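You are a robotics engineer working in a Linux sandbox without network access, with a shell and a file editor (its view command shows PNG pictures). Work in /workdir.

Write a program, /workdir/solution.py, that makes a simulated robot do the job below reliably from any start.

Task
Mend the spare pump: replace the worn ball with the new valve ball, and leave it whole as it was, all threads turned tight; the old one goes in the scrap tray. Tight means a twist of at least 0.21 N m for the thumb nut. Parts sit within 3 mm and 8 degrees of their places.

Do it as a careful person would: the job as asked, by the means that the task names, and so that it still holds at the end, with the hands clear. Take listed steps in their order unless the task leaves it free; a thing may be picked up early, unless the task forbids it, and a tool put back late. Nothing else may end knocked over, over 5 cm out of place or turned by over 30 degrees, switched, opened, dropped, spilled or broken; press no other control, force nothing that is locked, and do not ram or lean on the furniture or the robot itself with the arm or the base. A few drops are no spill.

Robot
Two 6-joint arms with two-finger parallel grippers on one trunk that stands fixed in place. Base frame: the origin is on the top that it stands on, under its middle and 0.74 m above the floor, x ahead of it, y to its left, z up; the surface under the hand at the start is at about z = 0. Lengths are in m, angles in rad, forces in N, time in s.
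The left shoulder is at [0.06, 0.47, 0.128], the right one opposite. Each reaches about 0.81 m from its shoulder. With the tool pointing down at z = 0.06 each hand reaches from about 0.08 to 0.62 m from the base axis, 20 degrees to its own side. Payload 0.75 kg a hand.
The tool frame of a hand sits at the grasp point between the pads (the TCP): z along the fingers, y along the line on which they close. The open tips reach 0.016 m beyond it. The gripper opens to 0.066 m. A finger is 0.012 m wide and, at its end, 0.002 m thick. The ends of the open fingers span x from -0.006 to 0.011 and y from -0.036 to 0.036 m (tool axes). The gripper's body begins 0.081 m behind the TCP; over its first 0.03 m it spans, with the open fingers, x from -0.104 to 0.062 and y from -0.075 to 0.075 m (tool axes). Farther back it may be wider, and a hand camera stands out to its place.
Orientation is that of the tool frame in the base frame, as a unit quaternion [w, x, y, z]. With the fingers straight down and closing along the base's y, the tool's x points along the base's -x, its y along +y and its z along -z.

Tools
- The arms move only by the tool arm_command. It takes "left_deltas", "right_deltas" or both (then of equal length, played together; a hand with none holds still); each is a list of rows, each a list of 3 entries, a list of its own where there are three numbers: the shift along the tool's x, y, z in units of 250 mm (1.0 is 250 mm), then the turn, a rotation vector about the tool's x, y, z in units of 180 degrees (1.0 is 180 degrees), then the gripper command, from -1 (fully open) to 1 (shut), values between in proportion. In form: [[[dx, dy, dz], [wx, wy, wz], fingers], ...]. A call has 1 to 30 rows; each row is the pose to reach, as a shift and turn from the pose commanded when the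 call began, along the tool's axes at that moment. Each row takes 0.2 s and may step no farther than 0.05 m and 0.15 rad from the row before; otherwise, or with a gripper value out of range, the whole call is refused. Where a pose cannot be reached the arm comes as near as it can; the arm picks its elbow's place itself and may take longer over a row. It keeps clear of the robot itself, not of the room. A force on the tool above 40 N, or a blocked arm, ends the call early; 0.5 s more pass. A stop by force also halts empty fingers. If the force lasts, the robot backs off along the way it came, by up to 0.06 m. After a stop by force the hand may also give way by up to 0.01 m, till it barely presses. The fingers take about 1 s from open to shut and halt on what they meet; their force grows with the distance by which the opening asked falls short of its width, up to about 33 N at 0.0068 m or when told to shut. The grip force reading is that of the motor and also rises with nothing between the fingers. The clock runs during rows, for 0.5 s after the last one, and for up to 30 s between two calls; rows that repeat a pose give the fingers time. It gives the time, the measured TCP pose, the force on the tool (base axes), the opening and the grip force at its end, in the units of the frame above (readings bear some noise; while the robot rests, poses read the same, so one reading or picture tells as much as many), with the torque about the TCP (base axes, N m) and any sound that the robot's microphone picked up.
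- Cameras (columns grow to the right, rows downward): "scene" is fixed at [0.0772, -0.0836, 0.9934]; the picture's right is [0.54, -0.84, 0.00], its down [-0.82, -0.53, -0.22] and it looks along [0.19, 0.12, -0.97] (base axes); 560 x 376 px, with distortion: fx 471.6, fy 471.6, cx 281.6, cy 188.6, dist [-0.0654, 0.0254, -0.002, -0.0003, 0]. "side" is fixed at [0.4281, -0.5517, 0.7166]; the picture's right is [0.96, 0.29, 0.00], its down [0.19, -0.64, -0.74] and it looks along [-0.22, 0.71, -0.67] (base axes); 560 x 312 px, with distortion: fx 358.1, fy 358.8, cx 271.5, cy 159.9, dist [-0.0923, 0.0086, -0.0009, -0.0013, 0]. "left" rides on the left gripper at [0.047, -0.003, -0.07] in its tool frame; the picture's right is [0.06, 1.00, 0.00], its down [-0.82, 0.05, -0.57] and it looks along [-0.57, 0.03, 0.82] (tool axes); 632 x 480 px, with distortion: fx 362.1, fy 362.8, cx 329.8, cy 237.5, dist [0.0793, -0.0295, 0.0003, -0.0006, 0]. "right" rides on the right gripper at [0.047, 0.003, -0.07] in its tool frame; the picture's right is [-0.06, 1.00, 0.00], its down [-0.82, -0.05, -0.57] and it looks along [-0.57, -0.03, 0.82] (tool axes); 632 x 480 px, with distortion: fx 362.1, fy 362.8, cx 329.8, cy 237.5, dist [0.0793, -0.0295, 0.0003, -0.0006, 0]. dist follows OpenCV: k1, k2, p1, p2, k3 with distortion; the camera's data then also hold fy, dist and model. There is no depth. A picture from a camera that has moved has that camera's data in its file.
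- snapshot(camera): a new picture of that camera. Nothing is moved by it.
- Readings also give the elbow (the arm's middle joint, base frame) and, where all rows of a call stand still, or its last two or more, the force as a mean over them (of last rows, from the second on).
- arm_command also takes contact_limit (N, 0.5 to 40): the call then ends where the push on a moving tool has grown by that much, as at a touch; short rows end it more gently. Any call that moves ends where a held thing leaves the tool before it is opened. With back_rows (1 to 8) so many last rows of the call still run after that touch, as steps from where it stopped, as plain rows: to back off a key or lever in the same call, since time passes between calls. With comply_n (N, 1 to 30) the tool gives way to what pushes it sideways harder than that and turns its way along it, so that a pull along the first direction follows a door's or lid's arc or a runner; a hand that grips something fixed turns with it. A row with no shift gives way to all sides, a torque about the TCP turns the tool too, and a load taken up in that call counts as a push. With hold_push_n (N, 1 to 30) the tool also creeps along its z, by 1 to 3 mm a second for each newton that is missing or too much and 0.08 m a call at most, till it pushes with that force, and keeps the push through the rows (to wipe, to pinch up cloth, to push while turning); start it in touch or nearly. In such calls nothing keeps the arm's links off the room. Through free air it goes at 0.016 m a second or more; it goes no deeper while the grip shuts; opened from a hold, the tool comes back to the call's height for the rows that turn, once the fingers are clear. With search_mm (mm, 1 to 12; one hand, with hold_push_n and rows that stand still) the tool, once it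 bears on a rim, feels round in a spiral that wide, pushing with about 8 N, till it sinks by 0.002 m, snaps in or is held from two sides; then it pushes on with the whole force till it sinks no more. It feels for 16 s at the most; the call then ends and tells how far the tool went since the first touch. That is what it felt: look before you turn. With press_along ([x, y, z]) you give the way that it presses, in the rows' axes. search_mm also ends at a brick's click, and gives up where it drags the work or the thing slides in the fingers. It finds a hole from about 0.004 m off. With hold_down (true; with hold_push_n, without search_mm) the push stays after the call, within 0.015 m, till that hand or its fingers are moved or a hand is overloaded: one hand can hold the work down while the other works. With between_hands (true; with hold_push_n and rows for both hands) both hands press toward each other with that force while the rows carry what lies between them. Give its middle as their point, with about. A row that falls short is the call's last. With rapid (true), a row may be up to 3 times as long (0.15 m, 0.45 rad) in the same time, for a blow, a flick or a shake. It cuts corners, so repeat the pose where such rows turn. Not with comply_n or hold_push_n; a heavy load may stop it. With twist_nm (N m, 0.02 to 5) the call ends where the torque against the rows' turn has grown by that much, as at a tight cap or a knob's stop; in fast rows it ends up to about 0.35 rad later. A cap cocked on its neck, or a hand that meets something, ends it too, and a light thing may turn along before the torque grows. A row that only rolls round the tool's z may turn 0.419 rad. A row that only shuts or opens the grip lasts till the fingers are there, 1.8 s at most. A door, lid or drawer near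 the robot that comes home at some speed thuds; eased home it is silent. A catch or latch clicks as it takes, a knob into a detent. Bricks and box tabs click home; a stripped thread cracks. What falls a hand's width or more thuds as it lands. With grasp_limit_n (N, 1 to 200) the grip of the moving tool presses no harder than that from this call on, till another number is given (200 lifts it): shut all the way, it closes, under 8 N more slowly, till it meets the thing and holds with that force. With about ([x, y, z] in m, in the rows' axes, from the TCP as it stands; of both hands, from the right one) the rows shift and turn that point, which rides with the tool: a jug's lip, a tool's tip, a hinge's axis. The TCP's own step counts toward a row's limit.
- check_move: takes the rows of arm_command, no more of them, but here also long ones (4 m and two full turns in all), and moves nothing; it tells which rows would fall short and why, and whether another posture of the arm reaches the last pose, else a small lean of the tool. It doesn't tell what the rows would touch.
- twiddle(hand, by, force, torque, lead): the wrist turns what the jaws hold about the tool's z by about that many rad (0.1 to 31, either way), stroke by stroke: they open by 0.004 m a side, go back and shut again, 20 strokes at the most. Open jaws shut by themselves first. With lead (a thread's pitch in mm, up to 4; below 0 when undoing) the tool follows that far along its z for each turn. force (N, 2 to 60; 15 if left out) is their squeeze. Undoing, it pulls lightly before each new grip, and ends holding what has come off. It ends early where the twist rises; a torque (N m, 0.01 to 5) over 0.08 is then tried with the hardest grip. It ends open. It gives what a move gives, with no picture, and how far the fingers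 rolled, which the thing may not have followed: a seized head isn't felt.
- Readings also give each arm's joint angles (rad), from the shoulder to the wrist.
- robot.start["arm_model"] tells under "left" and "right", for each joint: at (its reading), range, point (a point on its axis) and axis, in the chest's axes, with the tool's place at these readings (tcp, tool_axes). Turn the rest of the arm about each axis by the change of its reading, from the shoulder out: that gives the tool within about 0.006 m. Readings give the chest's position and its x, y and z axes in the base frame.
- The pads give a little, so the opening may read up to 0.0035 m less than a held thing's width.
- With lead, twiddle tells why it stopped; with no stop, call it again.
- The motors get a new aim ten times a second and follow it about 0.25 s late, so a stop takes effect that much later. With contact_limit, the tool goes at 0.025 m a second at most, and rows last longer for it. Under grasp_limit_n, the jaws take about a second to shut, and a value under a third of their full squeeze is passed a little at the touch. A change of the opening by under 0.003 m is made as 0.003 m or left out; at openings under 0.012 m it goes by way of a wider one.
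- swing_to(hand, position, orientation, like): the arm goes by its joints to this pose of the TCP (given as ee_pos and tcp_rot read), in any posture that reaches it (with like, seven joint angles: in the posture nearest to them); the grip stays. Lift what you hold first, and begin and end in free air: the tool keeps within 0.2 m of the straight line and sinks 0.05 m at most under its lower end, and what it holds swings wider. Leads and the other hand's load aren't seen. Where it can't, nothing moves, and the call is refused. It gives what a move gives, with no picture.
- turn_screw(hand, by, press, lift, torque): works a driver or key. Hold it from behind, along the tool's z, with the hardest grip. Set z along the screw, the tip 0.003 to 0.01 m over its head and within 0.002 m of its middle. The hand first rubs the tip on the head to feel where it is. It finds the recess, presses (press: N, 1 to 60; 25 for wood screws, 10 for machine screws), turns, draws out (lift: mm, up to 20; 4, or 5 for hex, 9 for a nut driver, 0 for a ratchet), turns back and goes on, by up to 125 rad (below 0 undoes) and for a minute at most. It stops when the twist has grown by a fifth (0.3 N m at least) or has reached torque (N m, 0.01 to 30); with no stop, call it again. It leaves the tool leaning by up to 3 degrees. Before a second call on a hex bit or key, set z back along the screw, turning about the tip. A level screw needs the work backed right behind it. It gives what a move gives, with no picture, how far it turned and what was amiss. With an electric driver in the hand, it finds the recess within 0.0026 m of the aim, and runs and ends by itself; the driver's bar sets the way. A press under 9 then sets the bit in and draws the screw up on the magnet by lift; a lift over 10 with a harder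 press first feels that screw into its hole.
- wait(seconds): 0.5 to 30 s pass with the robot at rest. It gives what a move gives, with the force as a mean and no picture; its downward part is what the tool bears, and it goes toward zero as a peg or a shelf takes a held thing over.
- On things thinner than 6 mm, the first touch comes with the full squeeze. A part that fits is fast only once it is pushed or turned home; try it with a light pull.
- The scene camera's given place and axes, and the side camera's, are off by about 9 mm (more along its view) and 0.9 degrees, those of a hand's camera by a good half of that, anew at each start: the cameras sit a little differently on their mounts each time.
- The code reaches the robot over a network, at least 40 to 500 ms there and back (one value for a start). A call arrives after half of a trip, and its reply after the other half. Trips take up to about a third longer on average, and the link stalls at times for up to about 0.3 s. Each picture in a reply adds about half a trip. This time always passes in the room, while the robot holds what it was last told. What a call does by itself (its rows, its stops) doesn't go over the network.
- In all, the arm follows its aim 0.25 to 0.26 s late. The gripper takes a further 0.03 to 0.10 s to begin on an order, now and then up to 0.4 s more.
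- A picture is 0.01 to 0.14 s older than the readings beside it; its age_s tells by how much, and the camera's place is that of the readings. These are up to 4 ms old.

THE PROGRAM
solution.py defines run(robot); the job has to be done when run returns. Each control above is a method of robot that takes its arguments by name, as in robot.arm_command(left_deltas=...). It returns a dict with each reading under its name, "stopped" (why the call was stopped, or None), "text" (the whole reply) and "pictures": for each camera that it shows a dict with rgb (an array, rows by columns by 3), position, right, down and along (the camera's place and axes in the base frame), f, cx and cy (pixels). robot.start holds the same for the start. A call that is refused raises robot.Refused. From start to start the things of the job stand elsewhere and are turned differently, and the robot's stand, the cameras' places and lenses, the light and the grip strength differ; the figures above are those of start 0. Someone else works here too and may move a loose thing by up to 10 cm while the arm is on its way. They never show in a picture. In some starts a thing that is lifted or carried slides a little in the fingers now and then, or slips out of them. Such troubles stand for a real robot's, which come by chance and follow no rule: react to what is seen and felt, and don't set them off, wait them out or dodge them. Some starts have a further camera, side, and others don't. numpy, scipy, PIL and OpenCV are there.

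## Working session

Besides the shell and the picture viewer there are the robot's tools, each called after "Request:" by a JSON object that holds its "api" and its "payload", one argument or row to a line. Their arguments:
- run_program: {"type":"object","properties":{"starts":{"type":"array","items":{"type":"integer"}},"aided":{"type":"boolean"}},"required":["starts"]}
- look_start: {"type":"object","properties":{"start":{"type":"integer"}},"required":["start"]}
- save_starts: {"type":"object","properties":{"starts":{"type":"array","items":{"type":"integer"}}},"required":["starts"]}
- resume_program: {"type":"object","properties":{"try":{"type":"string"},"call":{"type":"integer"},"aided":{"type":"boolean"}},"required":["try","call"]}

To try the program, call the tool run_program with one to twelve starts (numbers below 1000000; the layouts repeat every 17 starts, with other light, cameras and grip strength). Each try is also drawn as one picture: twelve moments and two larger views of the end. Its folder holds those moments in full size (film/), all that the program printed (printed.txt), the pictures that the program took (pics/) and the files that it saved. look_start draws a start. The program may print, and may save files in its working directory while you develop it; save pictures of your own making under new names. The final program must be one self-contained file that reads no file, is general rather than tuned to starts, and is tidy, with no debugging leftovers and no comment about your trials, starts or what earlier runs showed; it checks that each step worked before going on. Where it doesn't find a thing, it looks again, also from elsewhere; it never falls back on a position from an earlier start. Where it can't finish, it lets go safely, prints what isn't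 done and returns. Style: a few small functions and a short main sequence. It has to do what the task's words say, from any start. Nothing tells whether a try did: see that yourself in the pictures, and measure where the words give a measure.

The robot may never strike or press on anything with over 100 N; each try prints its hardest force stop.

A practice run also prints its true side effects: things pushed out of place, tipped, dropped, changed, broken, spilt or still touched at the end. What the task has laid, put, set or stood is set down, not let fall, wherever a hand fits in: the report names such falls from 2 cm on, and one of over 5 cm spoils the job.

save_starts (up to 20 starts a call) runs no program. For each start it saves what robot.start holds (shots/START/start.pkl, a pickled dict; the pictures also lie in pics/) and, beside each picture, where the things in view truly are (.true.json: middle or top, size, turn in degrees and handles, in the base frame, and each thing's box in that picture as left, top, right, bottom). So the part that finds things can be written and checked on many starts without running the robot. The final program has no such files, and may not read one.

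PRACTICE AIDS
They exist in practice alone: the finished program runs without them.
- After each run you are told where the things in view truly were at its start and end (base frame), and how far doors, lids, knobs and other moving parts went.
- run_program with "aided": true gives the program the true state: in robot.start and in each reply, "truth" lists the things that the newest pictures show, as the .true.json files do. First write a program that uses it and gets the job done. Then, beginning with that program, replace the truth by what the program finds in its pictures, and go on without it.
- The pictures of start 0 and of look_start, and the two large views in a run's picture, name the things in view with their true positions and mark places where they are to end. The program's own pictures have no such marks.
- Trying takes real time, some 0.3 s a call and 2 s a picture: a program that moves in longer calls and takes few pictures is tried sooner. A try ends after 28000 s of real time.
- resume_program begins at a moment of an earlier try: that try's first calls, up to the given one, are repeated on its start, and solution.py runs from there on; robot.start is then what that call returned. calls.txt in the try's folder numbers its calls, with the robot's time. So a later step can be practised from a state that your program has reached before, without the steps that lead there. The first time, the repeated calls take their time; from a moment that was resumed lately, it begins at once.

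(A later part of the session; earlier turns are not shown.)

```bash
cd /workdir && cat src/30_vision.py src/40_arm.py
```

```text
# ---------------------------------------------------------------- pictures

BORDER = 35


class Picture:
    """A picture with its lens; frame is the camera's pose and blind marks the pixels to ignore.

    hue holds the log ratios of red to green and of green to blue, less those of the table (the cast).
    """

    def __init__(self, data, cast=None):
        self.rgb = np.asarray(data["rgb"], np.float32)[..., :3]
        self.lens = np.array([[data["f"], 0, data["cx"]], [0, data.get("fy", data["f"]), data["cy"]], [0, 0, 1]])
        self.dist = np.array(data.get("dist", np.zeros(5)), float)
        self.frame = pose(data["position"], Rotation.from_matrix(
            np.array([data["right"], data["down"], data["along"]]).T).as_rotvec())
        self.blind = np.zeros(self.rgb.shape[:2], np.uint8)
        self.tone = np.log(cv2.GaussianBlur(self.rgb, (0, 0), 0.7) + 0.6 * np.median(self.rgb))
        hue = -np.diff(np.log(cv2.GaussianBlur(self.rgb, (0, 0), 0.8) + 4))
        self.cast = np.median(hue[self.rgb[..., 1] >= np.median(self.rgb[..., 1])], 0) if cast is None else cast
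        glare = self.rgb[..., :1] > 243
        self.hue = (hue - self.cast) * np.where(glare, np.float32(1.8), np.float32(1))

    def pixels(self, points):
        """Where points given in the camera's frame show."""
        x, y = np.moveaxis((points[..., :2] / np.maximum(points[..., 2:], 1e-3)).clip(-1.3, 1.3), -1, 0)
        k1, k2, p1, p2, k3 = self.dist
        r = x * x + y * y
        bulge = 1 + r * (k1 + r * (k2 + r * k3))
        bent = np.stack([x * bulge + 2 * p1 * x * y + p2 * (r + 2 * x * x),
                         y * bulge + 2 * p2 * x * y + p1 * (r + 2 * y * y)], -1)
        return bent * np.diag(self.lens)[:2] + self.lens[:2, 2]

    def shows_at(self, points):
        """Where points given in the base frame show."""
        return self.pixels(apply(inv(self.frame), points))

    def rays(self, pixels):
        flat = cv2.undistortPoints(np.reshape(pixels, (-1, 1, 2)).astype(float), self.lens, self.dist)[:, 0]
        return unit(np.c_[flat, np.ones(len(flat))]) @ self.frame[:3, :3].T

    def on_level(self, pixels, height):
        """The points at a given height that pixels show."""
        rays = self.rays(pixels)
        return self.frame[:3, 3] + rays * (height - self.frame[2, 3]) / np.minimum(rays[:, 2:], -0.01)

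    def clear(self, pixels):
        """Which pixels lie in the picture and are not to be ignored."""
        inner = pixels.clip(3, np.array(self.blind.shape[::-1]) - 4)
        column, row = np.moveaxis(np.round(inner).astype(int), -1, 0)
        return np.all(inner == pixels, -1) & (self.blind[row, column] == 0)

    def mask(self, shape, margin=0):
        """The pixels that a shape given in the base frame covers."""
        mask = np.zeros_like(self.blind)
        for solid in shape:
            cover(mask, self, apply(inv(self.frame), solid.corners))
        return cv2.dilate(mask, np.ones((2 * margin + 1,) * 2))

    def without(self, shape, margin=4):
        """The same picture with a shape's pixels ignored as well."""
        other = copy.copy(self)
        other.blind = self.blind | self.mask(shape, margin)
        return other

    def edges_across(self, pixels, normals, reach):
        """Offsets along the normals at which edges lie, and their strengths from 0 to 1."""
        steps = np.arange(-reach - 2, reach + 2.1)
        line = pixels[:, None] + steps[:, None] * normals[:, None]
        aside = (normals[:, ::-1] * (1, -1))[:, None]
        tone = np.mean([sample(self.tone, line + k * aside) for k in (-1.5, 0, 1.5)], 0)
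        slope = contrast(tone[:, 2:] - tone[:, :-2])
        before, here, after = slope[:, :-2], slope[:, 1:-1], slope[:, 2:]
        offsets = steps[2:-2] + ((after - before) / np.maximum(4 * here - 2 * before - 2 * after, 1e-9)).clip(-1, 1)
        return offsets, np.where((here >= before) & (here > after), edginess(here), 0)


def sample(image, pixels):
    return cv2.remap(image, pixels.astype(np.float32), None, cv2.INTER_LINEAR, borderMode=cv2.BORDER_REPLICATE)


def contrast(change):
    """The size of a change of tone; hue counts for more than brightness."""
    grey = change.mean(-1)
    return np.sqrt(grey ** 2 + 2 * np.sum((change - grey[..., None]) ** 2, -1))


def edginess(slope):
    excess = np.maximum(slope - 0.012, 0)
    return excess / (excess + 0.04)


def traced(picture, points, along, seen):
    """For edge points of a thing at the pose seen (camera frame): those in view, their pixels and normals."""
    pixels = picture.pixels(apply(seen, points))
    run = picture.pixels(apply(seen, points + along * 1e-4)) - pixels
    keep = picture.clear(pixels)
    return points[keep], pixels[keep], unit(run[keep])[:, ::-1] * (1, -1)


def fit_edges(picture, edges, seen, leeway, reaches=(10, 6, 3, 2), prior=None):
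    """Move a thing's pose in the camera frame till its edges lie on the picture's.

    edges(eye) gives its edge points; leeway is how far it may be from the prior along and about its own axes.
    Returns the pose and the share of the edge points that found an edge.
    """
    prior = seen if prior is None else prior
    stiffness = np.diag(np.array(leeway, float) ** -2)
    share = 0.0
    for reach in reaches:
        points, pixels, normals = traced(picture, *edges(inv(seen)[:3, 3]), seen)
        if len(points) < 12:
            return seen, 0.0
        offsets, strengths = picture.edges_across(pixels, normals, reach)

        def shifts(frame):
            return np.sum((picture.pixels(apply(frame, points)) - pixels) * normals, 1)

        slopes = np.array([shifts(seen @ pose(d[:3], d[3:])) for d in np.eye(6) * 1e-5]).T / 1e-5
        for spread in np.array([0.6, 0.45, 0.35, 0.3]) * reach:
            misses = offsets - shifts(seen)[:, None]
            votes = strengths / (1 + (misses / spread) ** 2 / 2) ** 2
            best = np.arange(len(votes)), (votes * strengths).argmax(1)
            weighted = slopes.T * votes[best] / (2 * spread) ** 2
            change = np.linalg.solve(weighted @ slopes + stiffness,
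                                     weighted @ misses[best] + stiffness @ gap(np.eye(4), inv(seen) @ prior))
            seen = seen @ pose(change[:3], change[3:])
        share = np.mean((strengths[best] > 0.15) & (np.abs(misses[best]) < 1.2))
    return seen, share


def edge_maps(picture):
    """Half-size maps of the picture's edges, one for each of twelve directions."""
    down, right = np.gradient(cv2.pyrDown(picture.tone), axis=(0, 1))
    maps = []
    for slant in np.arange(12) * np.pi / 12:
        across = contrast(right * np.cos(slant) + down * np.sin(slant))
        along = contrast(down * np.cos(slant) - right * np.sin(slant))
        found = edginess(2 * (across - 2 * along)) * (picture.blind[::2, ::2] == 0)
        maps.append(np.pad(cv2.GaussianBlur(cv2.dilate(found, np.ones((3, 3))), (0, 0), 1), BORDER))
    return maps


def shifted_guesses(picture, maps, edges, seen, reach, count):
    """The poses, shifted across the view by up to reach pixels, at which a thing's edges meet most edges."""
    points, pixels, normals = traced(picture, *edges(inv(seen)[:3, 3]), seen)
    if len(points) < 12:
        return []
    span = reach // 2
    score = np.zeros((2 * span + 1,) * 2)
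    bins = np.round(np.arctan2(normals[:, 1], normals[:, 0]) * 12 / np.pi).astype(int) % 12
    for (u, v), k in zip(np.round(pixels / 2).astype(int) + BORDER, bins):
        score += maps[k][v - span:v + span + 1, u - span:u + span + 1]
    peaks = np.argwhere(score == cv2.dilate(score, np.ones((7, 7))))
    peaks = peaks[np.argsort(-score[tuple(peaks.T)])[:count]]
    scale = 2 * np.median(apply(seen, points)[:, 2]) / picture.lens[0, 0]
    return [pose(((u - span) * scale, (v - span) * scale, 0)) @ seen for v, u in peaks]


def finger_edges(opening):
    """Points on the three straight lines of each finger's outline, in the tool frame."""
    lines = [((8.2, 3.2, 14.1), (16.0, 18.4, -23.4), 25), ((5.8, 0, 16.5), (-0.9, 0, 16.6), 12),
             ((-2.9, 0.2, 14.6), (-15.4, 3.5, -21.4), 30)]
    points = np.vstack([np.linspace(a, b, count) for a, b, count in lines]) * MM + (0, opening / 2, 0)
    along = np.vstack([[unit(np.subtract(b, a))] * count for a, b, count in lines])
    return np.vstack([points, points * (1, -1, 1)]), np.vstack([along, along * (1, -1, 1)])


def finger_mask(picture, mount, opening):
    """The pixels that the fingers cover, with a margin."""
    tip = [(7.7, 0, 16.6), (7.7, 2.2, 16.6), (-2.2, 0, 16.6), (-2.2, 2.2, 16.6)]
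    middle = [(17, 4, -28), (17, 20.5, -28), (-18, 4, -28), (-18, 20.5, -28)]
    root = [(21, 5, -42), (21, 34, -42), (-30, 5, -68), (10, 40, -68), (10, 5, -68)]
    mask = np.zeros_like(picture.blind)
    for corners in (tip + middle, middle + root):
        for side in (1, -1):
            points = (np.array(corners) * MM + (0, opening / 2, 0)) * (1, side, 1)
            cover(mask, picture, apply(inv(mount), points))
    return cv2.dilate(mask, np.ones((9, 9)))


def cover(mask, picture, corners):
    """Mark the pixels of the convex body with these corners (camera frame)."""
    if len(corners) < 12:
        corners = np.linspace(corners[:, None], corners[None], 30).reshape(-1, 3)
    corners = corners[corners[:, 2] > 0.75 * np.abs(corners[:, :2]).max(1)]
    if len(corners):
        cv2.fillConvexPoly(mask, cv2.convexHull(np.round(picture.pixels(corners)).astype(np.int32)), 255)


def camera_mount(picture, nominal, opening):
    """The camera's pose on the hand, from the outline of the dark open fingers, and how well it fits."""
    grey = picture.rgb.mean(2)
    dark = np.percentile(grey, 20)
    tone = picture.tone
    picture.tone = np.dstack([cv2.GaussianBlur(grey, (0, 0), 0.7).clip(1.7 * dark) / np.median(grey)] * 3)

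    def edges(_):
        return finger_edges(opening)

    maps = edge_maps(picture)
    fits = [fit_edges(picture, edges, guess, [0.01] * 3 + [0.006] * 3, (20, 12, 6, 3, 2), inv(nominal))
            for depth in (-0.008, 0, 0.008)
            for guess in shifted_guesses(picture, maps, edges, pose((0, 0, depth)) @ inv(nominal), 50, 2)]
    picture.tone = tone
    seen, share = max(fits, key=lambda fit: fit[1])
    return inv(seen), share


def locate(picture, shape, seen, leeway, enough=0.7, reaches=(14, 10, 6, 4, 3, 2)):
    """A shape's pose in the camera frame, sought in ever wider circles round the expected one; or None."""
    def edges(eye):
        return outline(shape, eye)

    def rounds():
        yield [seen]
        maps, pivot = edge_maps(picture), pose(apply(inv(seen), (0, 0, 0.1)))
        yield shifted_guesses(picture, maps, edges, seen, 70, 3)
        for turn in np.vstack([np.diag(leeway[3:]), -np.diag(leeway[3:])])[[2, 5, 0, 3, 1, 4]]:
            if size(turn) > 0.03:
                yield shifted_guesses(picture, maps, edges, seen @ pivot @ pose(turn=1.4 * turn) @ inv(pivot), 70, 2)

    best = None, 0.0
    for guesses in rounds():
        fits = [fit_edges(picture, edges, guess, leeway, reaches, seen) for guess in guesses]
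        best = max([best, *fits], key=lambda fit: fit[1])
        DEBUG(picture, shape, *best, None)  #D
        if best[1] >= enough:
            break
    return best[0] if best[1] >= 0.56 else None


HUES = {"table": (0, 0), "carton": (0.16, 0.22), "wood": (0.31, 0.3), "brass": (0.17, 0.5),
        "green": (-0.7, 0.52), "red": (1.0, 0.02), "blue": (-0.6, -0.3)}


def coloured(picture, colour):
    """The pixels that are slate grey, white, or nearer to the named hue than to any other."""
    grey = picture.rgb.mean(2)
    if colour == "slate":
        marked = (picture.hue[..., 1] < -0.04) & (picture.hue[..., 0] > -0.15) & (grey > 0.45 * np.median(grey))
    elif colour == "white":
        marked = cv2.GaussianBlur(grey, (0, 0), 1) > 1.08 * cv2.medianBlur(np.uint8(grey), 75)
    else:
        nearest = np.argmin([size(picture.hue - np.float32(hue)) for hue in HUES.values()], 0)
        marked = nearest == list(HUES).index(colour)
    return marked & (picture.blind == 0)


def patches(picture, colour, height, least, most):
    """The middles of the patches of a colour that lie at a height and whose area is in a range (cm2), largest first."""
    found = []
    for contour in cv2.findContours(coloured(picture, colour).astype(np.uint8), cv2.RETR_LIST, 1)[0]:
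        rim = np.concatenate([contour + corner for corner in itertools.product((-0.5, 0.5), repeat=2)])
        points = picture.on_level(rim, height)[:, :2].astype(np.float32)
        area = cv2.contourArea(cv2.convexHull(points)) * 1e4
        if least < area < most and cv2.contourArea(contour, oriented=True) <= 0:
            found.append((area, cv2.minAreaRect(points)[0]))
    return [np.array([*middle, height]) for _, middle in sorted(found, reverse=True)]


# ---------------------------------------------------------------- the arms

WIDE, WRIST, LINKS, STRETCH, CRUISE = 0.066, 0.2, 0.606, 0.596, 0.225
BEND, ROLL, JUT = 2.14, 2.9, 0.022


def hand_points(opening):
    """Points on the fingers, the camera, the gripper's body and the wrist, in the tool frame."""
    finger = np.linspace([(8, 2, 16), (-3, 2, 16), (8, 0, 16), (-3, 0, 16)],
                         [(21, 34, -55), (-27, 34, -55), (21, 5, -55), (-27, 5, -55)], 8)
    finger = finger.reshape(-1, 3) + (0, opening / MM / 2, 0)
    boxes = (np.mgrid[25:72:3j, -22:22:3j, -58:-57], np.mgrid[-104:62:8j, -75:75:7j, -111:-81:2j],
             np.mgrid[-55:55:3j, -55:55:3j, -240:-140:4j])
    return np.vstack([finger, finger * (1, -1, 1), *(box.reshape(3, -1).T for box in boxes)]) * MM


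def lean_of(tool):
    """The turn that takes the fingers from straight down to their direction."""
    return unit(np.cross(-UP, tool[:3, 2])) * angle(-UP, tool[:3, 2])


class Arm:
    """One arm. aim is the commanded pose of its tool, read what the motors tell, tool where it truly is.

    load is the part in its fingers and hold that part's pose in the tool frame.
    """

    def __init__(self, robot, side):
        self.robot, self.side, self.sign = robot, side, 1 if side == "left" else -1
        self.shoulder = np.add(robot.start["arm_model"][side]["point"][1], robot.start["chest position"])
        self.mount = (pose((0.047, -0.0029 * self.sign, -0.07), (0, 0, -0.06 * self.sign))
                      @ pose(turn=(0, -np.radians(35), 0)) @ pose(turn=(0, 0, np.pi / 2)))
        self.home = downward(self.shoulder * (1, 0.9, 0) + (0.22, 0, 0.27))
        self.error = np.zeros((2, 3))
        self.opening, self.cast, self.load, self.hold = WIDE, None, None, np.eye(4)
        self.note(robot.start)
        self.aim, self.unsure, self.stops = self.read, True, 0

    def note(self, reply):
        turn = Rotation.from_quat(np.roll(reply[self.side + "_tcp_rot"], -1)).as_rotvec()
        self.read = pose(reply[self.side + "_ee_pos"], turn)
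        self.force = np.array(reply[self.side + "_force"])
        self.torque = np.array(reply[self.side + "_ft_torque"])
        self.width = reply[self.side + "_gripper_width"]
        self.joints = reply[self.side + "_joint angles"]
        self.stopped = "out of reach" if "out of reach" in reply["text"] else reply["stopped"]

    def bearing(self, place):
        return np.arctan2(place[1] - self.shoulder[1], place[0] - self.shoulder[0])

    def plane(self, frame):
        """The axes that turn with the arm; the error of the readings is kept in these."""
        return pose(turn=UP * self.bearing(frame[:3, 3]))[:3, :3]

    def error_at(self, frame):
        return (self.error @ self.plane(frame).T).ravel()

    @property
    def tool(self):
        return nudged(self.read, self.error_at(self.read))

    @tool.setter
    def tool(self, frame):
        self.error = gap(self.read, frame).reshape(2, 3) @ self.plane(frame)

    def posture(self, frame):
        """A tool pose as place, lean (2) and the wrist's roll from the middle of its range."""
        lean = lean_of(frame)
        roll = heading(pose(turn=-lean) @ frame) - self.bearing(frame[:3, 3])
        return np.r_[frame[:3, 3], lean[:2], (roll + np.pi) % (2 * np.pi) - np.pi]

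    def frame(self, posture):
        return nudged(downward(posture[:3], posture[5] + self.bearing(posture)), np.r_[0, 0, 0, posture[3:5], 0])

    def wrist(self, frame):
        return frame[:3, 3] - WRIST * frame[:3, 2] - self.shoulder

    def limits(self, frame):
        """The arm's stretch, the angle between forearm and fingers, and how far the elbow juts out sideways."""
        wrist = self.wrist(frame)
        slope, fold = np.arcsin(unit(wrist)[2]), np.arccos(min(1, size(wrist) / LINKS))
        bend = slope - fold - np.arctan2(frame[2, 2], frame[:2, 2] @ unit(wrist[:2]))
        return size(wrist), bend, self.sign * unit(wrist[:2])[1] * min(0, np.cos(slope + fold)) * LINKS / 2

    def strain(self, frame):
        """A cost for the wrist's roll and the arm's stretch, steep near the limits."""
        stretch, _, jut = self.limits(frame)
        return 0.3 * abs(self.posture(frame)[5]) + 8 * stretch + 300 * max(0, stretch - 0.58, jut - JUT)

    def reaches(self, goal):
        """Whether the arm gets to a tool pose clear of the mast and well within its limits."""
        frame = nudged(goal, -self.error_at(goal))
        stretch, bend, jut = self.limits(frame)
        mast = size(np.linspace(self.shoulder, self.shoulder + self.wrist(frame), 20)[:, :2]).min()
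        return (0.22 < stretch < STRETCH and 0.3 < bend < BEND and jut < JUT and size(self.wrist(frame)[:2]) > 0.12
                and mast > 0.075 and abs(self.posture(frame)[5]) < 2.7 - size(lean_of(frame)))

    def within_reach(self, frame):
        """The pose, shifted outward till the elbow stays in, and leaned as far as it takes to reach it."""
        axis = unit(np.cross(frame[:3, 2], frame[:3, 3] - self.shoulder))
        for _ in range(200):
            stretch, bend, jut = self.limits(frame)
            if jut > JUT:
                frame = nudged(frame, self.plane(frame)[:, 0] * MM)
            elif stretch > STRETCH or bend > BEND:
                frame = nudged(frame, np.r_[0, 0, 0, 0.008 * axis])
            else:
                return frame
        raise Mishap(f"the {self.side} arm does not reach {frame[:3, 3].round(2)}")

    def path(self, start, goals):
        """Poses from start through the goals, each no more than a row from the last."""
        frames = []
        for a, b in itertools.pairwise(map(self.posture, [start, *goals])):
            turn = size((b - a)[3:5]) + abs(b[5] + self.bearing(b) - a[5] - self.bearing(a))
            count = int(max(size((b - a)[:3]) / 0.04, turn / 0.13) + 0.999)
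            frames += [self.within_reach(self.frame(p)) for p in np.linspace(a, b, count + 1)[1:]]
        return frames

    def send(self, changes, **options):
        """Play rows of shifts and turns in the tool's axes."""
        rows = [[list(change[:3] / 0.25), list(change[3:] / np.pi), 1 - 2 * self.opening / WIDE] for change in changes]
        self.note(self.robot.arm_command(**{self.side + "_deltas": rows}, **options))
        self.aim = self.aim @ pose(changes[-1][:3], changes[-1][3:])
        lag = gap(self.read, self.aim)
        if self.stopped or "hold_push_n" in options or size(lag[:3]) > 0.05 or size(lag[3:]) > 0.15:
            self.aim, self.unsure = self.read, True
        self.mind_load()

    def mind_load(self):
        """Keep track of the load; one that is gone has fallen about where the hand is."""
        if self.load:
            self.load.frame = self.tool @ self.hold
        if self.load and not self.holding():
            self.load.lost = True
            raise Mishap(f"the {self.unload().name} slipped out of the fingers")

    def play(self, frames, **options):
        """Command these poses one after the other."""
        rows = [self.aim]
        for frame in frames:
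            start, change = rows[-1], gap(rows[-1], frame)
            count = int(max(size(change[:3]) / 0.048, size(change[3:]) / 0.145)) + 1
            rows += [nudged(start, change * (k + 1) / count) for k in range(count)]
        for first in range(1, len(rows), 20):
            self.send([gap(np.eye(4), inv(self.aim) @ row) for row in rows[first:first + 20]], **options)
            if self.stopped:
                self.stops += 1
                raise (Mishap if self.stops < 4 else Trouble)(f"the {self.side} arm was stopped: {self.stopped}")

    def move(self, *goals):
        """Take the true tool through the goals; it comes to rest a few millimetres off."""
        self.play(self.path(self.aim, [nudged(goal, -self.error_at(goal)) for goal in goals]))

    def route(self, goal):
        """The corners of a way up, across and down, or straight to a goal close by."""
        away = gap(self.tool, goal)
        height = CRUISE + 0.4 * self.hold[2, 3] if size(away[:2]) > 0.02 or size(away[3:]) > 0.3 else 0
        return [*(raised(frame, max(0, height - frame[2, 3])) for frame in (self.tool, goal)), goal]

    def steady(self):
        """After a stop, a swing on the spot at home makes the commanded pose known again."""
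        if self.unsure:
            turn = np.roll(Rotation.from_matrix(self.home[:3, :3]).as_quat(), 1)
            self.note(self.robot.swing_to(hand=self.side, position=list(self.home[:3, 3]), orientation=list(turn),
                                          like=list(self.joints)))
            self.aim, self.unsure = self.home, False

    def miss(self, goal):
        """How far the load, or the empty tool, is from where it would be with the tool at the goal."""
        return gap(self.tool @ self.hold, goal @ self.hold)

    def nudge(self, change):
        self.play([self.within_reach(nudged(self.aim @ self.hold, change) @ inv(self.hold))])

    def settle(self, goal, across, upright, tries):
        """Work off what the joints' friction has left between the tool and the goal; give way to what is in the way."""
        for _ in range(tries):
            miss = self.miss(goal)
            st(self, 'settle ' + g6(miss))  #D
            if self.force[2] > 9:
                miss[2] = 4 * MM
                goal = raised(goal, self.tool[2, 3] + MM - goal[2, 3])
            elif size(miss[:2]) < across and abs(miss[2]) < upright or size(self.force) > 18:
                break
            self.nudge(miss * (0.8, 0.8, 0.8 * (abs(miss[2]) > upright / 2), 0.3, 0.3, 0.8))

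    def lower(self, goal):
        """Sink to the goal in small steps; True where something bears the load before that."""
        free = self.force[2]
        for _ in range(40):
            miss, height = self.miss(goal), self.read[2, 3]
            if miss[2] > -1.5 * MM:
                break
            self.nudge(np.r_[miss[:2] * 0.7, -3 * MM, miss[3:] * 0.5])
            st(self, 'lower ' + g6(self.miss(goal)))  #D
            if height - self.read[2, 3] > 2 * MM:
                free = min(self.force[2], free + 1)
            if self.force[2] - max(free, 0) > 6:
                return True
        return False

    def lift(self, height):
        """Draw the load straight up in small steps; False where it is held fast."""
        start, aim = self.tool, self.aim
        for _ in range(40):
            miss = self.miss(start)
            st(self, 'lift ' + g6(miss))  #D
            if -miss[2] > height:
                return True
            if self.force[2] < -12.5 - self.load.weight:
                break
            self.nudge(np.r_[miss[:2] * 0.7, 4 * MM if -miss[2] < 3 * MM else 7 * MM])
        self.play([aim])
        return False

    def grip(self, opening, **options):
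        self.opening = opening
        self.send([np.zeros(6)], **options)

    def holding(self):
        return self.width > self.opening + 2 * MM

    def holds_straight(self):
        return not self.load.lost and angle(self.hold[:3, 2], -UP) < 0.28

    def unload(self):
        part, self.load, self.hold = self.load, None, np.eye(4)
        return part

    def roll_to(self, roll, shift=(0, 0, 0), **options):
        """Turn about the tool's own axis, shifting a little on the way."""
        turn = roll - self.posture(self.aim)[5]
        change = np.r_[shift @ self.aim[:3, :3], 0, 0, -turn]
        self.send(np.linspace(np.zeros(6), change, int(abs(turn) / 0.415) + 2)[1:], **options)

    def look(self):
        picture = Picture(self.robot.snapshot(camera=self.side)["pictures"][self.side], self.cast)
        picture.frame = self.tool @ self.mount
        picture.blind = finger_mask(picture, self.mount, self.width)
        return picture

    def calibrate(self):
        """Learn how the camera sits on the hand, from the open fingers; against another background if need be."""
        for yaw in (0, -0.7, 0.7, -1.4):
            self.move(nudged(self.home, np.r_[0, 0, 0, UP * yaw * self.sign]))
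            picture = Picture(self.robot.snapshot(camera=self.side)["pictures"][self.side])
            mount, share = camera_mount(picture, self.mount, self.width)
            say('mount', share)  #D
            if share > 0.65:
                self.mount, self.cast = mount, picture.cast
                return
        raise Trouble(f"the {self.side} hand's camera does not make out the fingers")
```

```bash
cd /workdir && cat src/50_scene.py src/60_bench.py
```

```text
# ---------------------------------------------------------------- the table

CELL = 0.005
GRID = np.dstack(np.meshgrid(np.arange(-0.06, 0.66, CELL), np.arange(-0.6, 0.6, CELL), 0, indexing="ij"))


def bare_table(picture):
    """For each grid cell, how far the bare table reaches round it."""
    pixels = picture.shows_at(GRID)
    tone = sample(cv2.GaussianBlur(picture.tone, (0, 0), 1), pixels)
    slope = np.hypot(*map(contrast, np.gradient(tone, axis=(0, 1))))
    even = (slope < max(0.018, 3 * np.median(slope))) & picture.clear(pixels)
    _, labels, stats, _ = cv2.connectedComponentsWithStats(cv2.medianBlur(even.astype(np.uint8), 3), connectivity=4)
    areas = np.r_[0, stats[1:, cv2.CC_STAT_AREA]]
    table = areas[labels] > areas.max() / 6
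    return cv2.distanceTransform(np.pad(table, 1).astype(np.uint8), cv2.DIST_L2, 5)[1:-1, 1:-1] * CELL


def find_leaflet(picture):
    """The pose at which the leaflet's border is brighter inside than outside."""
    rise = unit(np.array([0.138, 0, 0.265]))
    border = [((-0.096, y, 0), rise) for y in np.linspace(-0.19, 0.19, 14)]
    border += [((-0.096, 0.21 * side, 0) + rise * up, (0, -side, 0))
               for side in (1, -1) for up in np.linspace(0.02, 0.2, 6)]
    points, inward = np.moveaxis(np.array(border), 1, 0)
    places = GRID[70::2, 60:-60:2].reshape(-1, 1, 3)
    grey = picture.tone.mean(2)
    best = []
    for yaw in np.radians(np.arange(-45, 46, 2)):
        inner, outer = (sample(grey, picture.shows_at(places + apply(pose(turn=UP * yaw), points + inward * step)))
                        for step in (0.007, -0.011))
        score = (inner - outer).clip(-0.05, 0.08).mean(1)
        best.append((score.max(), pose(places[score.argmax(), 0], UP * yaw)))
    return max(best, key=lambda entry: entry[0])[1]


def find_slab(picture, marked, half_x, half_y, height):
    """The pose of a level rectangle that the marked pixels fill at a height, or None."""
    pixels = picture.shows_at(GRID + UP * height)
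    evidence = np.float32((2 * sample(np.float32(marked), pixels) - 1) * picture.clear(pixels))
    offsets = GRID[:61, :61] - GRID[30, 30]
    best = [(0.3, None)]
    for yaw in np.radians(np.arange(-90, 90, 2)):
        out = (np.abs(apply(pose(turn=-UP * yaw), offsets)[..., :2]) - (half_x, half_y)).max(2)
        inside, wider = ((0.5 - (out - margin) / CELL).clip(0, 1) for margin in (0, 0.015))
        score = (cv2.filter2D(evidence, -1, inside, borderType=cv2.BORDER_CONSTANT)
                 - cv2.filter2D(evidence.clip(0), -1, wider - inside, borderType=cv2.BORDER_CONSTANT)) / inside.sum()
        best.append((score.max(), pose(GRID.reshape(-1, 3)[score.argmax()], UP * yaw)))
    return max(best, key=lambda entry: entry[0])[1]


def find_tray(picture):
    return find_slab(picture, coloured(picture, "red"), 0.045, 0.06, 0.02)


def find_pump(picture):
    """The pose of the whole pump, from the manifold's plate with the nuts on it, or None."""
    whole = BODY + placed(MANIFOLD, pose(UP * DECK))
    whole += [solid for y in (STUD_Y, -STUD_Y) for solid in placed(NUT, pose((0, y, DECK + PLATE)))]
    frame = find_slab(picture, coloured(picture, "slate") | coloured(picture, "brass"), 0.027, 0.128, DECK + PLATE)
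    if frame is None:
        return None
    seen = locate(picture, whole, inv(picture.frame) @ frame, (0.01, 0.01, 0.01, 0.005, 0.005, 0.1), 0.6, (4, 3, 2, 2))
    return None if seen is None else picture.frame @ seen


# ---------------------------------------------------------------- what the robot knows of the bench

LEANS = np.radians([0, 12, -12, 24, -24, 36, -36])
PAD, DEAR = 9 * MM, 30


class Part:
    """A loose part: place is where it belongs on the pump, frame where it is, unless it is lost.

    It is gripped waist above its origin; lifted by entry from its place, it is clear of its neighbours.
    tilts are the angles at which it can come to rest.
    """

    def __init__(self, name, shape, colour, y, z, waist, width, entry, tilts=(), weight=0.0):
        self.name, self.shape, self.colour, self.weight = name, shape, colour, weight
        self.waist, self.width, self.entry = waist * MM, width * MM, entry * MM
        self.shut, self.open = self.width - 10 * MM, self.width + 14 * MM
        self.place, self.tilts = pose((0, y, z)), np.radians(tilts)
        self.frame, self.fitted, self.lost = self.place, True, shape is BALL

    def solids(self):
        return placed(self.shape, self.frame)

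    def bottom(self, frame):
        return min(apply(frame, solid.corners)[:, 2].min() for solid in self.shape)

    def yaws(self, frame):
        """The turns about the upright that leave the part at this pose looking the same."""
        return np.radians(np.arange(-180, 180, 15 if self.shape is not MANIFOLD and abs(frame[2, 2]) > 0.97 else 180))

    def grasps(self):
        """Tool poses that have the part between the pads and clear what it rests on, each with a cost."""
        waist, floor, points = apply(self.frame, UP * self.waist), self.bottom(self.frame), hand_points(self.open)
        for yaw, lean in itertools.product(self.yaws(self.frame), LEANS):
            tool = backed(downward(waist, heading(self.frame) + yaw) @ pose(turn=(0, lean, 0)), PAD)
            tool = raised(tool, max(0, floor + 2.5 * MM - apply(tool, points)[:, 2].min()))
            if self.shape is BALL:
                yield tool, 6 * abs(lean)
            elif not (lean and self.fitted):
                yield tool, 30 * angle(-tool[:3, 2], self.frame[:3, 2])

    def placings(self, frame, hold):
        """Tool poses that stand the part, held like that, at a pose or as near to upright as can be, with costs."""
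        floor = self.bottom(frame)
        for yaw, lean in itertools.product(self.yaws(frame), LEANS if self.shape is BALL else [0]):
            tool = frame @ pose(turn=UP * yaw) @ pose(turn=(0, lean, 0)) @ inv(hold)
            excess = unit(lean_of(tool)) * max(0, size(lean_of(tool)) - LEANS.max())
            tool = nudged(tool @ hold, np.r_[0, 0, 0, -excess]) @ inv(hold)
            cost = 6 * abs(lean) + 4 * abs(yaw) * (self.shape is CAGE or self.shape is MANIFOLD)
            yield raised(tool, floor - self.bottom(tool @ hold)), cost


class Bench:
    """The arms, the pump with its parts and the things round it."""

    def __init__(self, robot):
        self.robot = robot
        self.arms = [Arm(robot, side) for side in ("left", "right")]
        self.nuts = [Part(name, NUT, "brass", y, DECK + PLATE, 17, 27, 15, (68, 90, 180))
                     for name, y in (("left nut", STUD_Y), ("right nut", -STUD_Y))]
        self.cages = [Part(name, CAGE, "white", y, DECK + COLLAR, 20, 34, 23, (90, 180))
                      for name, y in (("cage", -SEAT_Y), ("other cage", SEAT_Y))]
        self.manifold = Part("manifold", MANIFOLD, "slate", 0, DECK, 57, 30, 38, (95,), weight=5)
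        self.worn_ball, self.new_ball = (Part(name, BALL, colour, -SEAT_Y, DECK + 20 * MM, 0, 22, 3)
                                         for name, colour in (("worn ball", "wood"), ("new ball", "green")))
        self.new_ball.fitted = False
        self.parts = [*self.nuts, *self.cages, self.manifold, self.worn_ball, self.new_ball]
        self.pump = self.tray = self.rest = self.leaflet = self.room = None
        self.scene_error = np.zeros(3)
        self.attempt, self.random = 0, np.random.default_rng(0)

    def assembly(self, but=None):
        """The pump as it stands now."""
        if self.pump is None:
            return []
        return sum((part.solids() for part in self.parts if part.fitted and not part.lost and part is not but),
                   placed(BODY, self.pump))

    def obstacles(self, but=None):
        things = [(WALLS, self.pump), (LEAFLET, self.leaflet), (TRAY, self.tray), (REST, self.rest)]
        things += [(part.shape, part.frame) for part in self.parts
                   if not (part.fitted or part.lost or part is but or self.holder(part))]
        return sum((placed(*thing) for thing in things if thing[1] is not None), ROBOT + self.assembly(but))

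    def holder(self, part):
        return next((arm for arm in self.arms if arm.load is part), None)

    def clearances(self, arm, tools):
        """The room that a hand and its load have at each of some poses."""
        load = placed(arm.load.shape, arm.hold) if arm.load else []
        points = np.vstack([hand_points(WIDE), *(solid.corners for solid in load)])
        points = np.array([apply(tool, points) for tool in tools])
        return np.min([solid.distances(points) for solid in self.obstacles()], (0, 2))

    def travel(self, arm, goal):
        """Take a hand to a pose, by a detour where the straight way is narrower than its ends."""
        up, over, _ = arm.route(goal)
        room = self.clearances(arm, [up, *arm.path(up, [over])])
        detour = np.array([0.17, 0.2 * arm.sign, max(up[2, 3], over[2, 3])])
        narrow = bool(room.min() < min(0.04, room[0], room[-1]) - 0.015)
        if narrow: say('DROP detour', room.min())  #D
        arm.move(up, *[downward(detour, arm.bearing(detour))] * narrow, over, goal)

    def make_way(self, arm=None):
        """Take the arms home, all but one."""
        for other in self.arms:
            if other is not arm:
                if size(gap(other.tool, other.home)[:3]) > 0.05:
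                    self.travel(other, other.home)
                other.steady()

    def visit(self, arm, goal):
        self.make_way(arm)
        self.travel(arm, goal)

    def overview(self, camera="scene"):
        """A picture from a fixed camera, with the arms out of the way."""
        self.make_way()
        picture = Picture(self.robot.snapshot(camera=camera)["pictures"][camera])
        picture.frame = nudged(picture.frame, -self.scene_error * (camera == "scene"))
        return picture

    def stand_pump(self, frame):
        self.pump = pose(frame[:3, 3] * (1, 1, 0), UP * heading(frame))
        for part in self.parts:
            part.frame = self.pump @ part.place

    def sight(self, arm, picture, leeway=(0.008, 0.05)):
        """Learn from the hand's picture of the pump where the tool truly is."""
        seen = locate(picture.without(arm.load.solids() if arm.load else []), placed(self.assembly(), inv(arm.tool)),
                      inv(arm.mount), np.repeat(leeway, 3))
        if seen is None:
            raise Mishap(f"the {arm.side} hand's camera does not make out the pump")
        arm.tool = arm.tool @ inv(arm.mount @ seen)
        picture.frame = arm.tool @ arm.mount
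        arm.mind_load()
        say('err', arm.side, g6(arm.error.ravel()))  #D

    def ways(self, part, options, arms):
        """For (tool pose, cost) options, the (cost, arm, tool pose) within reach; lack of room adds to the cost."""
        ways = [(cost, arm, tool) for tool, cost in options for arm in arms
                if arm.reaches(tool) and arm.reaches(backed(tool, 0.04))]
        if not ways:
            raise Mishap(f"no hand reaches the place for the {part.name}")
        points = np.array([apply(tool, hand_points(part.open)) for _, _, tool in ways])
        room = np.min([solid.distances(points) for solid in self.obstacles(part)], 0)
        extras = np.sum(np.exp(-room / (7 * MM)) + 10 * (room < MM), 1)
        extras += min(self.attempt, 3) * self.random.random(len(ways))
        return [(cost + extra + arm.strain(backed(tool, part.entry + 0.03)), arm, tool)
                for (cost, arm, tool), extra in zip(ways, extras)]

    def prices(self, part, frame):
        """What it costs each arm to put a part at a pose, more than it costs the better one."""
        ways = self.ways(part, part.placings(frame, inv(downward(UP * (part.waist + PAD)))), self.arms)
        costs = {arm: min([way[0] for way in ways if way[1] is arm], default=np.inf) for arm in self.arms}
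        return {arm: min(cost - min(costs.values()), DEAR) for arm, cost in costs.items()}

    def choose(self, part, options, prices):
        """The best arm and tool pose among the options; prices tells which arms may serve, and at what cost."""
        cost, arm, tool = min(self.ways(part, options, prices), key=lambda way: way[0] + prices[way[1]])
        say('plan', part.name, arm.side, round(cost, 1), np.degrees(arm.posture(tool)[3:]).round())  #D
        return arm, tool

    def favour(self, *arms):
        return {arm: 0 if arm in arms else DEAR for arm in self.arms}
```

```bash
cd /workdir && cat src/70_find.py
```

```text
# ---------------------------------------------------------------- finding things

def views(bench):
    """Pictures of the table, from the fixed cameras and then from the hands."""
    for camera in ("scene", "side"):
        if camera in bench.robot.start["pictures"]:
            yield bench.overview(camera)
    for arm, y in itertools.product(bench.arms, (0.25, 0.1)):
        bench.visit(arm, downward((0.19, y * arm.sign, 0.29)))
        yield arm.look()


def look_round(bench, finder, name):
    for picture in views(bench):
        frame = finder(picture)
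        if frame is not None:
            return frame
    raise Mishap(f"the {name} is nowhere to be seen")


def take_stock(bench):
    """Note where the things round the pump are and how much room the bare table has; returns the picture."""
    picture = bench.overview()
    bench.leaflet = find_leaflet(picture)
    picture = picture.without(placed(LEAFLET, bench.leaflet) + bench.assembly(), 1)
    bench.tray = find_tray(picture)
    bench.rest = find_slab(picture, coloured(picture, "wood"), 0.02, 0.075, 0.01)
    ball = bench.new_ball
    if ball.lost and not bench.holder(ball):
        for place in patches(picture, ball.colour, BALL_RADIUS, 1.5, 10)[:1]:
            ball.frame, ball.lost = pose(place), False
    tall = [solid for solid in bench.obstacles() if solid.corners[:, 2].min() < 0.08 < solid.corners[:, 2].max()]
    bench.room = np.min([bare_table(picture.without(bench.obstacles(), 0)), size(GRID - ball.frame[:3, 3]) - 0.045,
                         *(solid.distances(GRID + UP * 0.08) - 0.04 for solid in tall)], 0)
    return picture


def find(bench, ball):
    """Set up the cameras and find the pump, the things round it and the new ball."""
    bench.make_way()
    for arm in bench.arms:
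        arm.calibrate()
    seen = look_round(bench, find_pump, "pump")
    bench.stand_pump(seen)
    arm = bench.arms[bench.attempt % 2]
    bench.visit(arm, bench.pump @ downward((0, arm.sign * STUD_Y, CRUISE)))
    bench.sight(arm, arm.look(), (0.02, 0.06))
    bench.stand_pump(nudged(bench.pump, -arm.error_at(arm.read)[:3]))
    arm.error[0, :2] = 0
    bench.scene_error += gap(bench.pump, seen)[:3]
    take_stock(bench)
    if ball.lost:
        hover(bench, ball)


def leeway_of(part, shift, tilt):
    return [shift] * 3 + ([1e-4] * 3 if part.shape is BALL else [tilt, tilt, 0.1 if part.shape is MANIFOLD else 1e-4])


def measure(picture, part, frame, shift, tilt):
    """A part's pose from a picture, sought round the given one; or None."""
    seen = locate(picture, part.shape, inv(picture.frame) @ frame, leeway_of(part, shift, tilt))
    return None if seen is None else picture.frame @ seen


def traces(bench, picture, part):
    """Poses, on the table or on the pump's deck, at which a picture shows something of a part's colour and size."""
    for level in (0, DECK + 0.004, DECK + 0.018):
        if part.shape is MANIFOLD:
            frames = [find_slab(picture, coloured(picture, part.colour), 0.027, 0.128, level + PLATE)]
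        else:
            frames = [pose(place * (1, 1, 0)) for place in patches(picture, part.colour, level + 0.018, 1.2, 20)[:8]]
        for frame in frames:
            if frame is not None and (not level or np.all(np.abs((inv(bench.pump) @ frame)[:2, 3]) < (0.04, 0.14))):
                yield raised(frame, level)


def resting_poses(part, spot):
    """The ways in which a part may lie at a spot."""
    middle = np.vstack([solid.corners for solid in part.shape]).mean(0)
    for tilt in (0, *part.tilts):
        step = 360 if abs(np.cos(tilt)) > 0.9 else 180 if part.shape is MANIFOLD else 30
        for yaw in np.radians(np.arange(0, 360, step)):
            frame = pose(turn=UP * yaw) @ pose(turn=(0, tilt, 0)) @ pose(-middle)
            yield spot @ raised(frame, -part.bottom(frame))


def recognise(bench, picture, part, hints):
    """The pose at which a picture shows a part, however it lies; or None."""
    twins = [other for other in bench.parts if other is not part and not other.lost and other.shape is not MANIFOLD]
    picture = picture.without(sum((twin.solids() for twin in twins), placed(LEAFLET, bench.leaflet)))
    maps, best = edge_maps(picture), (0.68, None)

    def edges(eye):
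        return outline(part.shape, eye)

    spots, reach = list(traces(bench, picture, part)), 24
    if part.shape is MANIFOLD:
        spots, reach = spots + hints + [raised(bench.pump @ part.place, height) for height in (0, 0.02, 0.035)], 70
    for spot in spots:
        for frame in resting_poses(part, spot):
            for guess in shifted_guesses(picture, maps, edges, inv(picture.frame) @ frame, reach, 1):
                seen, share = fit_edges(picture, edges, guess, leeway_of(part, 0.005, 0.08), (reach // 5, 5, 3, 2, 2))
                DEBUG(picture, part.shape, seen, share, None)  #D
                shown = picture.clear(picture.pixels(apply(seen, edges(inv(seen)[:3, 3])[0]))).mean()
                best = max(best, (share * shown ** 0.3, picture.frame @ seen), key=lambda entry: entry[0])
    say('recognised', part.name, best[0])  #D
    return best[1]


def lookout(bench, place):
    """An arm and a tool pose from which its camera sees a place, or None."""
    arms = sorted(bench.arms, key=lambda arm: size(arm.shoulder - place))
    for back, roll, arm in itertools.product((0.04, 0.12), (0, 0.8, -0.8, 1.6, -1.6, 2.4, -2.4), arms):
        tool = downward(place * (1, 1, 0) + UP * CRUISE, arm.bearing(place) + roll) @ pose((back, 0, 0))
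        if arm.reaches(tool) and bench.clearances(arm, [tool])[0] > 0.03:
            return arm, tool
    return None


def whereabouts(bench, part):
    """Poses at which a part may be: the last known one, then whatever a search in widening circles turns up."""
    last = part.frame[:3, 3]
    if not part.lost:
        yield part.frame
    hints = traces(bench, take_stock(bench).without(bench.obstacles(), 0), part)
    sweep = map(pose, GRID[24:120:26, 20::25].reshape(-1, 3))
    hints, sweep = (sorted(spots, key=lambda spot: size(spot[:3, 3] - last)) for spots in (hints, sweep))
    for arm, tool in filter(None, (lookout(bench, spot[:3, 3]) for spot in (pose(last), *hints[:2], *sweep))):
        arm.opening = WIDE
        bench.visit(arm, tool)
        frame = recognise(bench, arm.look(), part, hints)
        cmp('found', bench, part, frame)  #D
        if frame is not None:
            yield frame


def spot(bench, arm, part, tolerance):
    """Look at a part and note where it is; returns the picture if that is about where it was thought to be."""
    picture = arm.look()
    if part.fitted:
        bench.sight(arm, picture)
    standing = part.frame[2, 2] > 0.99 and part.frame[2, 3] < 0.03
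    leeway = (0.003, 0.015) if part.fitted else (0.01, 0.025 if standing else 0.12)
    expected, frame = part.frame, measure(picture, part, part.frame, *leeway)
    cmp('spot', bench, part, frame)  #D
    if frame is None:
        part.fitted, part.lost = False, True
        return None
    part.frame, part.lost = frame, False
    return picture if size(gap(expected, frame)[:3]) < tolerance else None


def hover(bench, part, prices=None):
    """Find a part and bring an open hand over it; returns the arm, its grasp in the part's frame and a picture."""
    for frame in whereabouts(bench, part):
        part.frame = frame
        for _ in range(3):
            arm, tool = bench.choose(part, part.grasps(), prices or bench.favour())
            grasp = inv(part.frame) @ tool
            arm.opening = part.open
            bench.visit(arm, backed(tool, 0.06))
            picture = spot(bench, arm, part, 0.015)
            if picture:
                return arm, grasp, picture
            if part.lost:
                break
    raise Trouble(f"the {part.name} is nowhere to be seen")


def check_hold(arm):
    """See how the load sits in the fingers, and mark it as lost if that does not show; returns the picture."""
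    part, picture = arm.load, arm.look()
    between = copy.copy(picture)
    between.blind = picture.blind * (part.shape is MANIFOLD)
    for swing in (0, 0.3, -0.3, 0.7, -0.7):
        guess = arm.tool @ pose(UP * PAD, (0, swing, 0)) @ pose(-UP * PAD) @ arm.hold
        frame = measure(between, part, guess, 0.003, 0.06)
        part.lost = frame is None
        if not part.lost:
            say('hold', g6(gap(arm.hold, inv(arm.tool) @ frame)), (inv(arm.tool) @ frame)[:3, 2:].T.ravel())  #D
            part.frame, arm.hold = frame, inv(arm.tool) @ frame
            break
    if part.shape is BALL:
        arm.hold[:3, :3] = downward(UP)[:3, :3]
    return picture


def single_out(bench, ball):
    """Look down into both cages and note which of them holds the ball that is not green."""
    redness = []
    for cage in reversed(bench.cages):
        picture = hover(bench, cage)[2]
        inside = picture.mask(cage.solids()[1:2]) & picture.mask(placed(BALL, raised(cage.frame, 12 * MM)))
        redness.append(np.median(picture.hue[inside > 0, 0]))
    say('redness', redness)  #D
    if not abs(redness[0] - redness[1]) > 0.25:
        raise Mishap("the worn ball cannot be told from the sound one")
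    if redness[0] > redness[1]:
        for part in (*bench.cages, ball, bench.new_ball):
            part.place[1, 3] *= -1
    for part in (*bench.cages, ball):
        part.frame, part.fitted, part.lost = bench.pump @ part.place, True, False


def red_round(picture, frame, margin):
    """Whether what shows within so many pixels of a ball at this pose is the tray's red."""
    ball = placed(BALL, frame)
    picture = picture.without(ball)
    ring = (picture.mask(ball, margin) > 0) & (picture.blind == 0)
    say('red', ring.sum(), coloured(picture, "red")[ring].mean())  #D
    return ring.any() and coloured(picture, "red")[ring].mean() > 0.7
```

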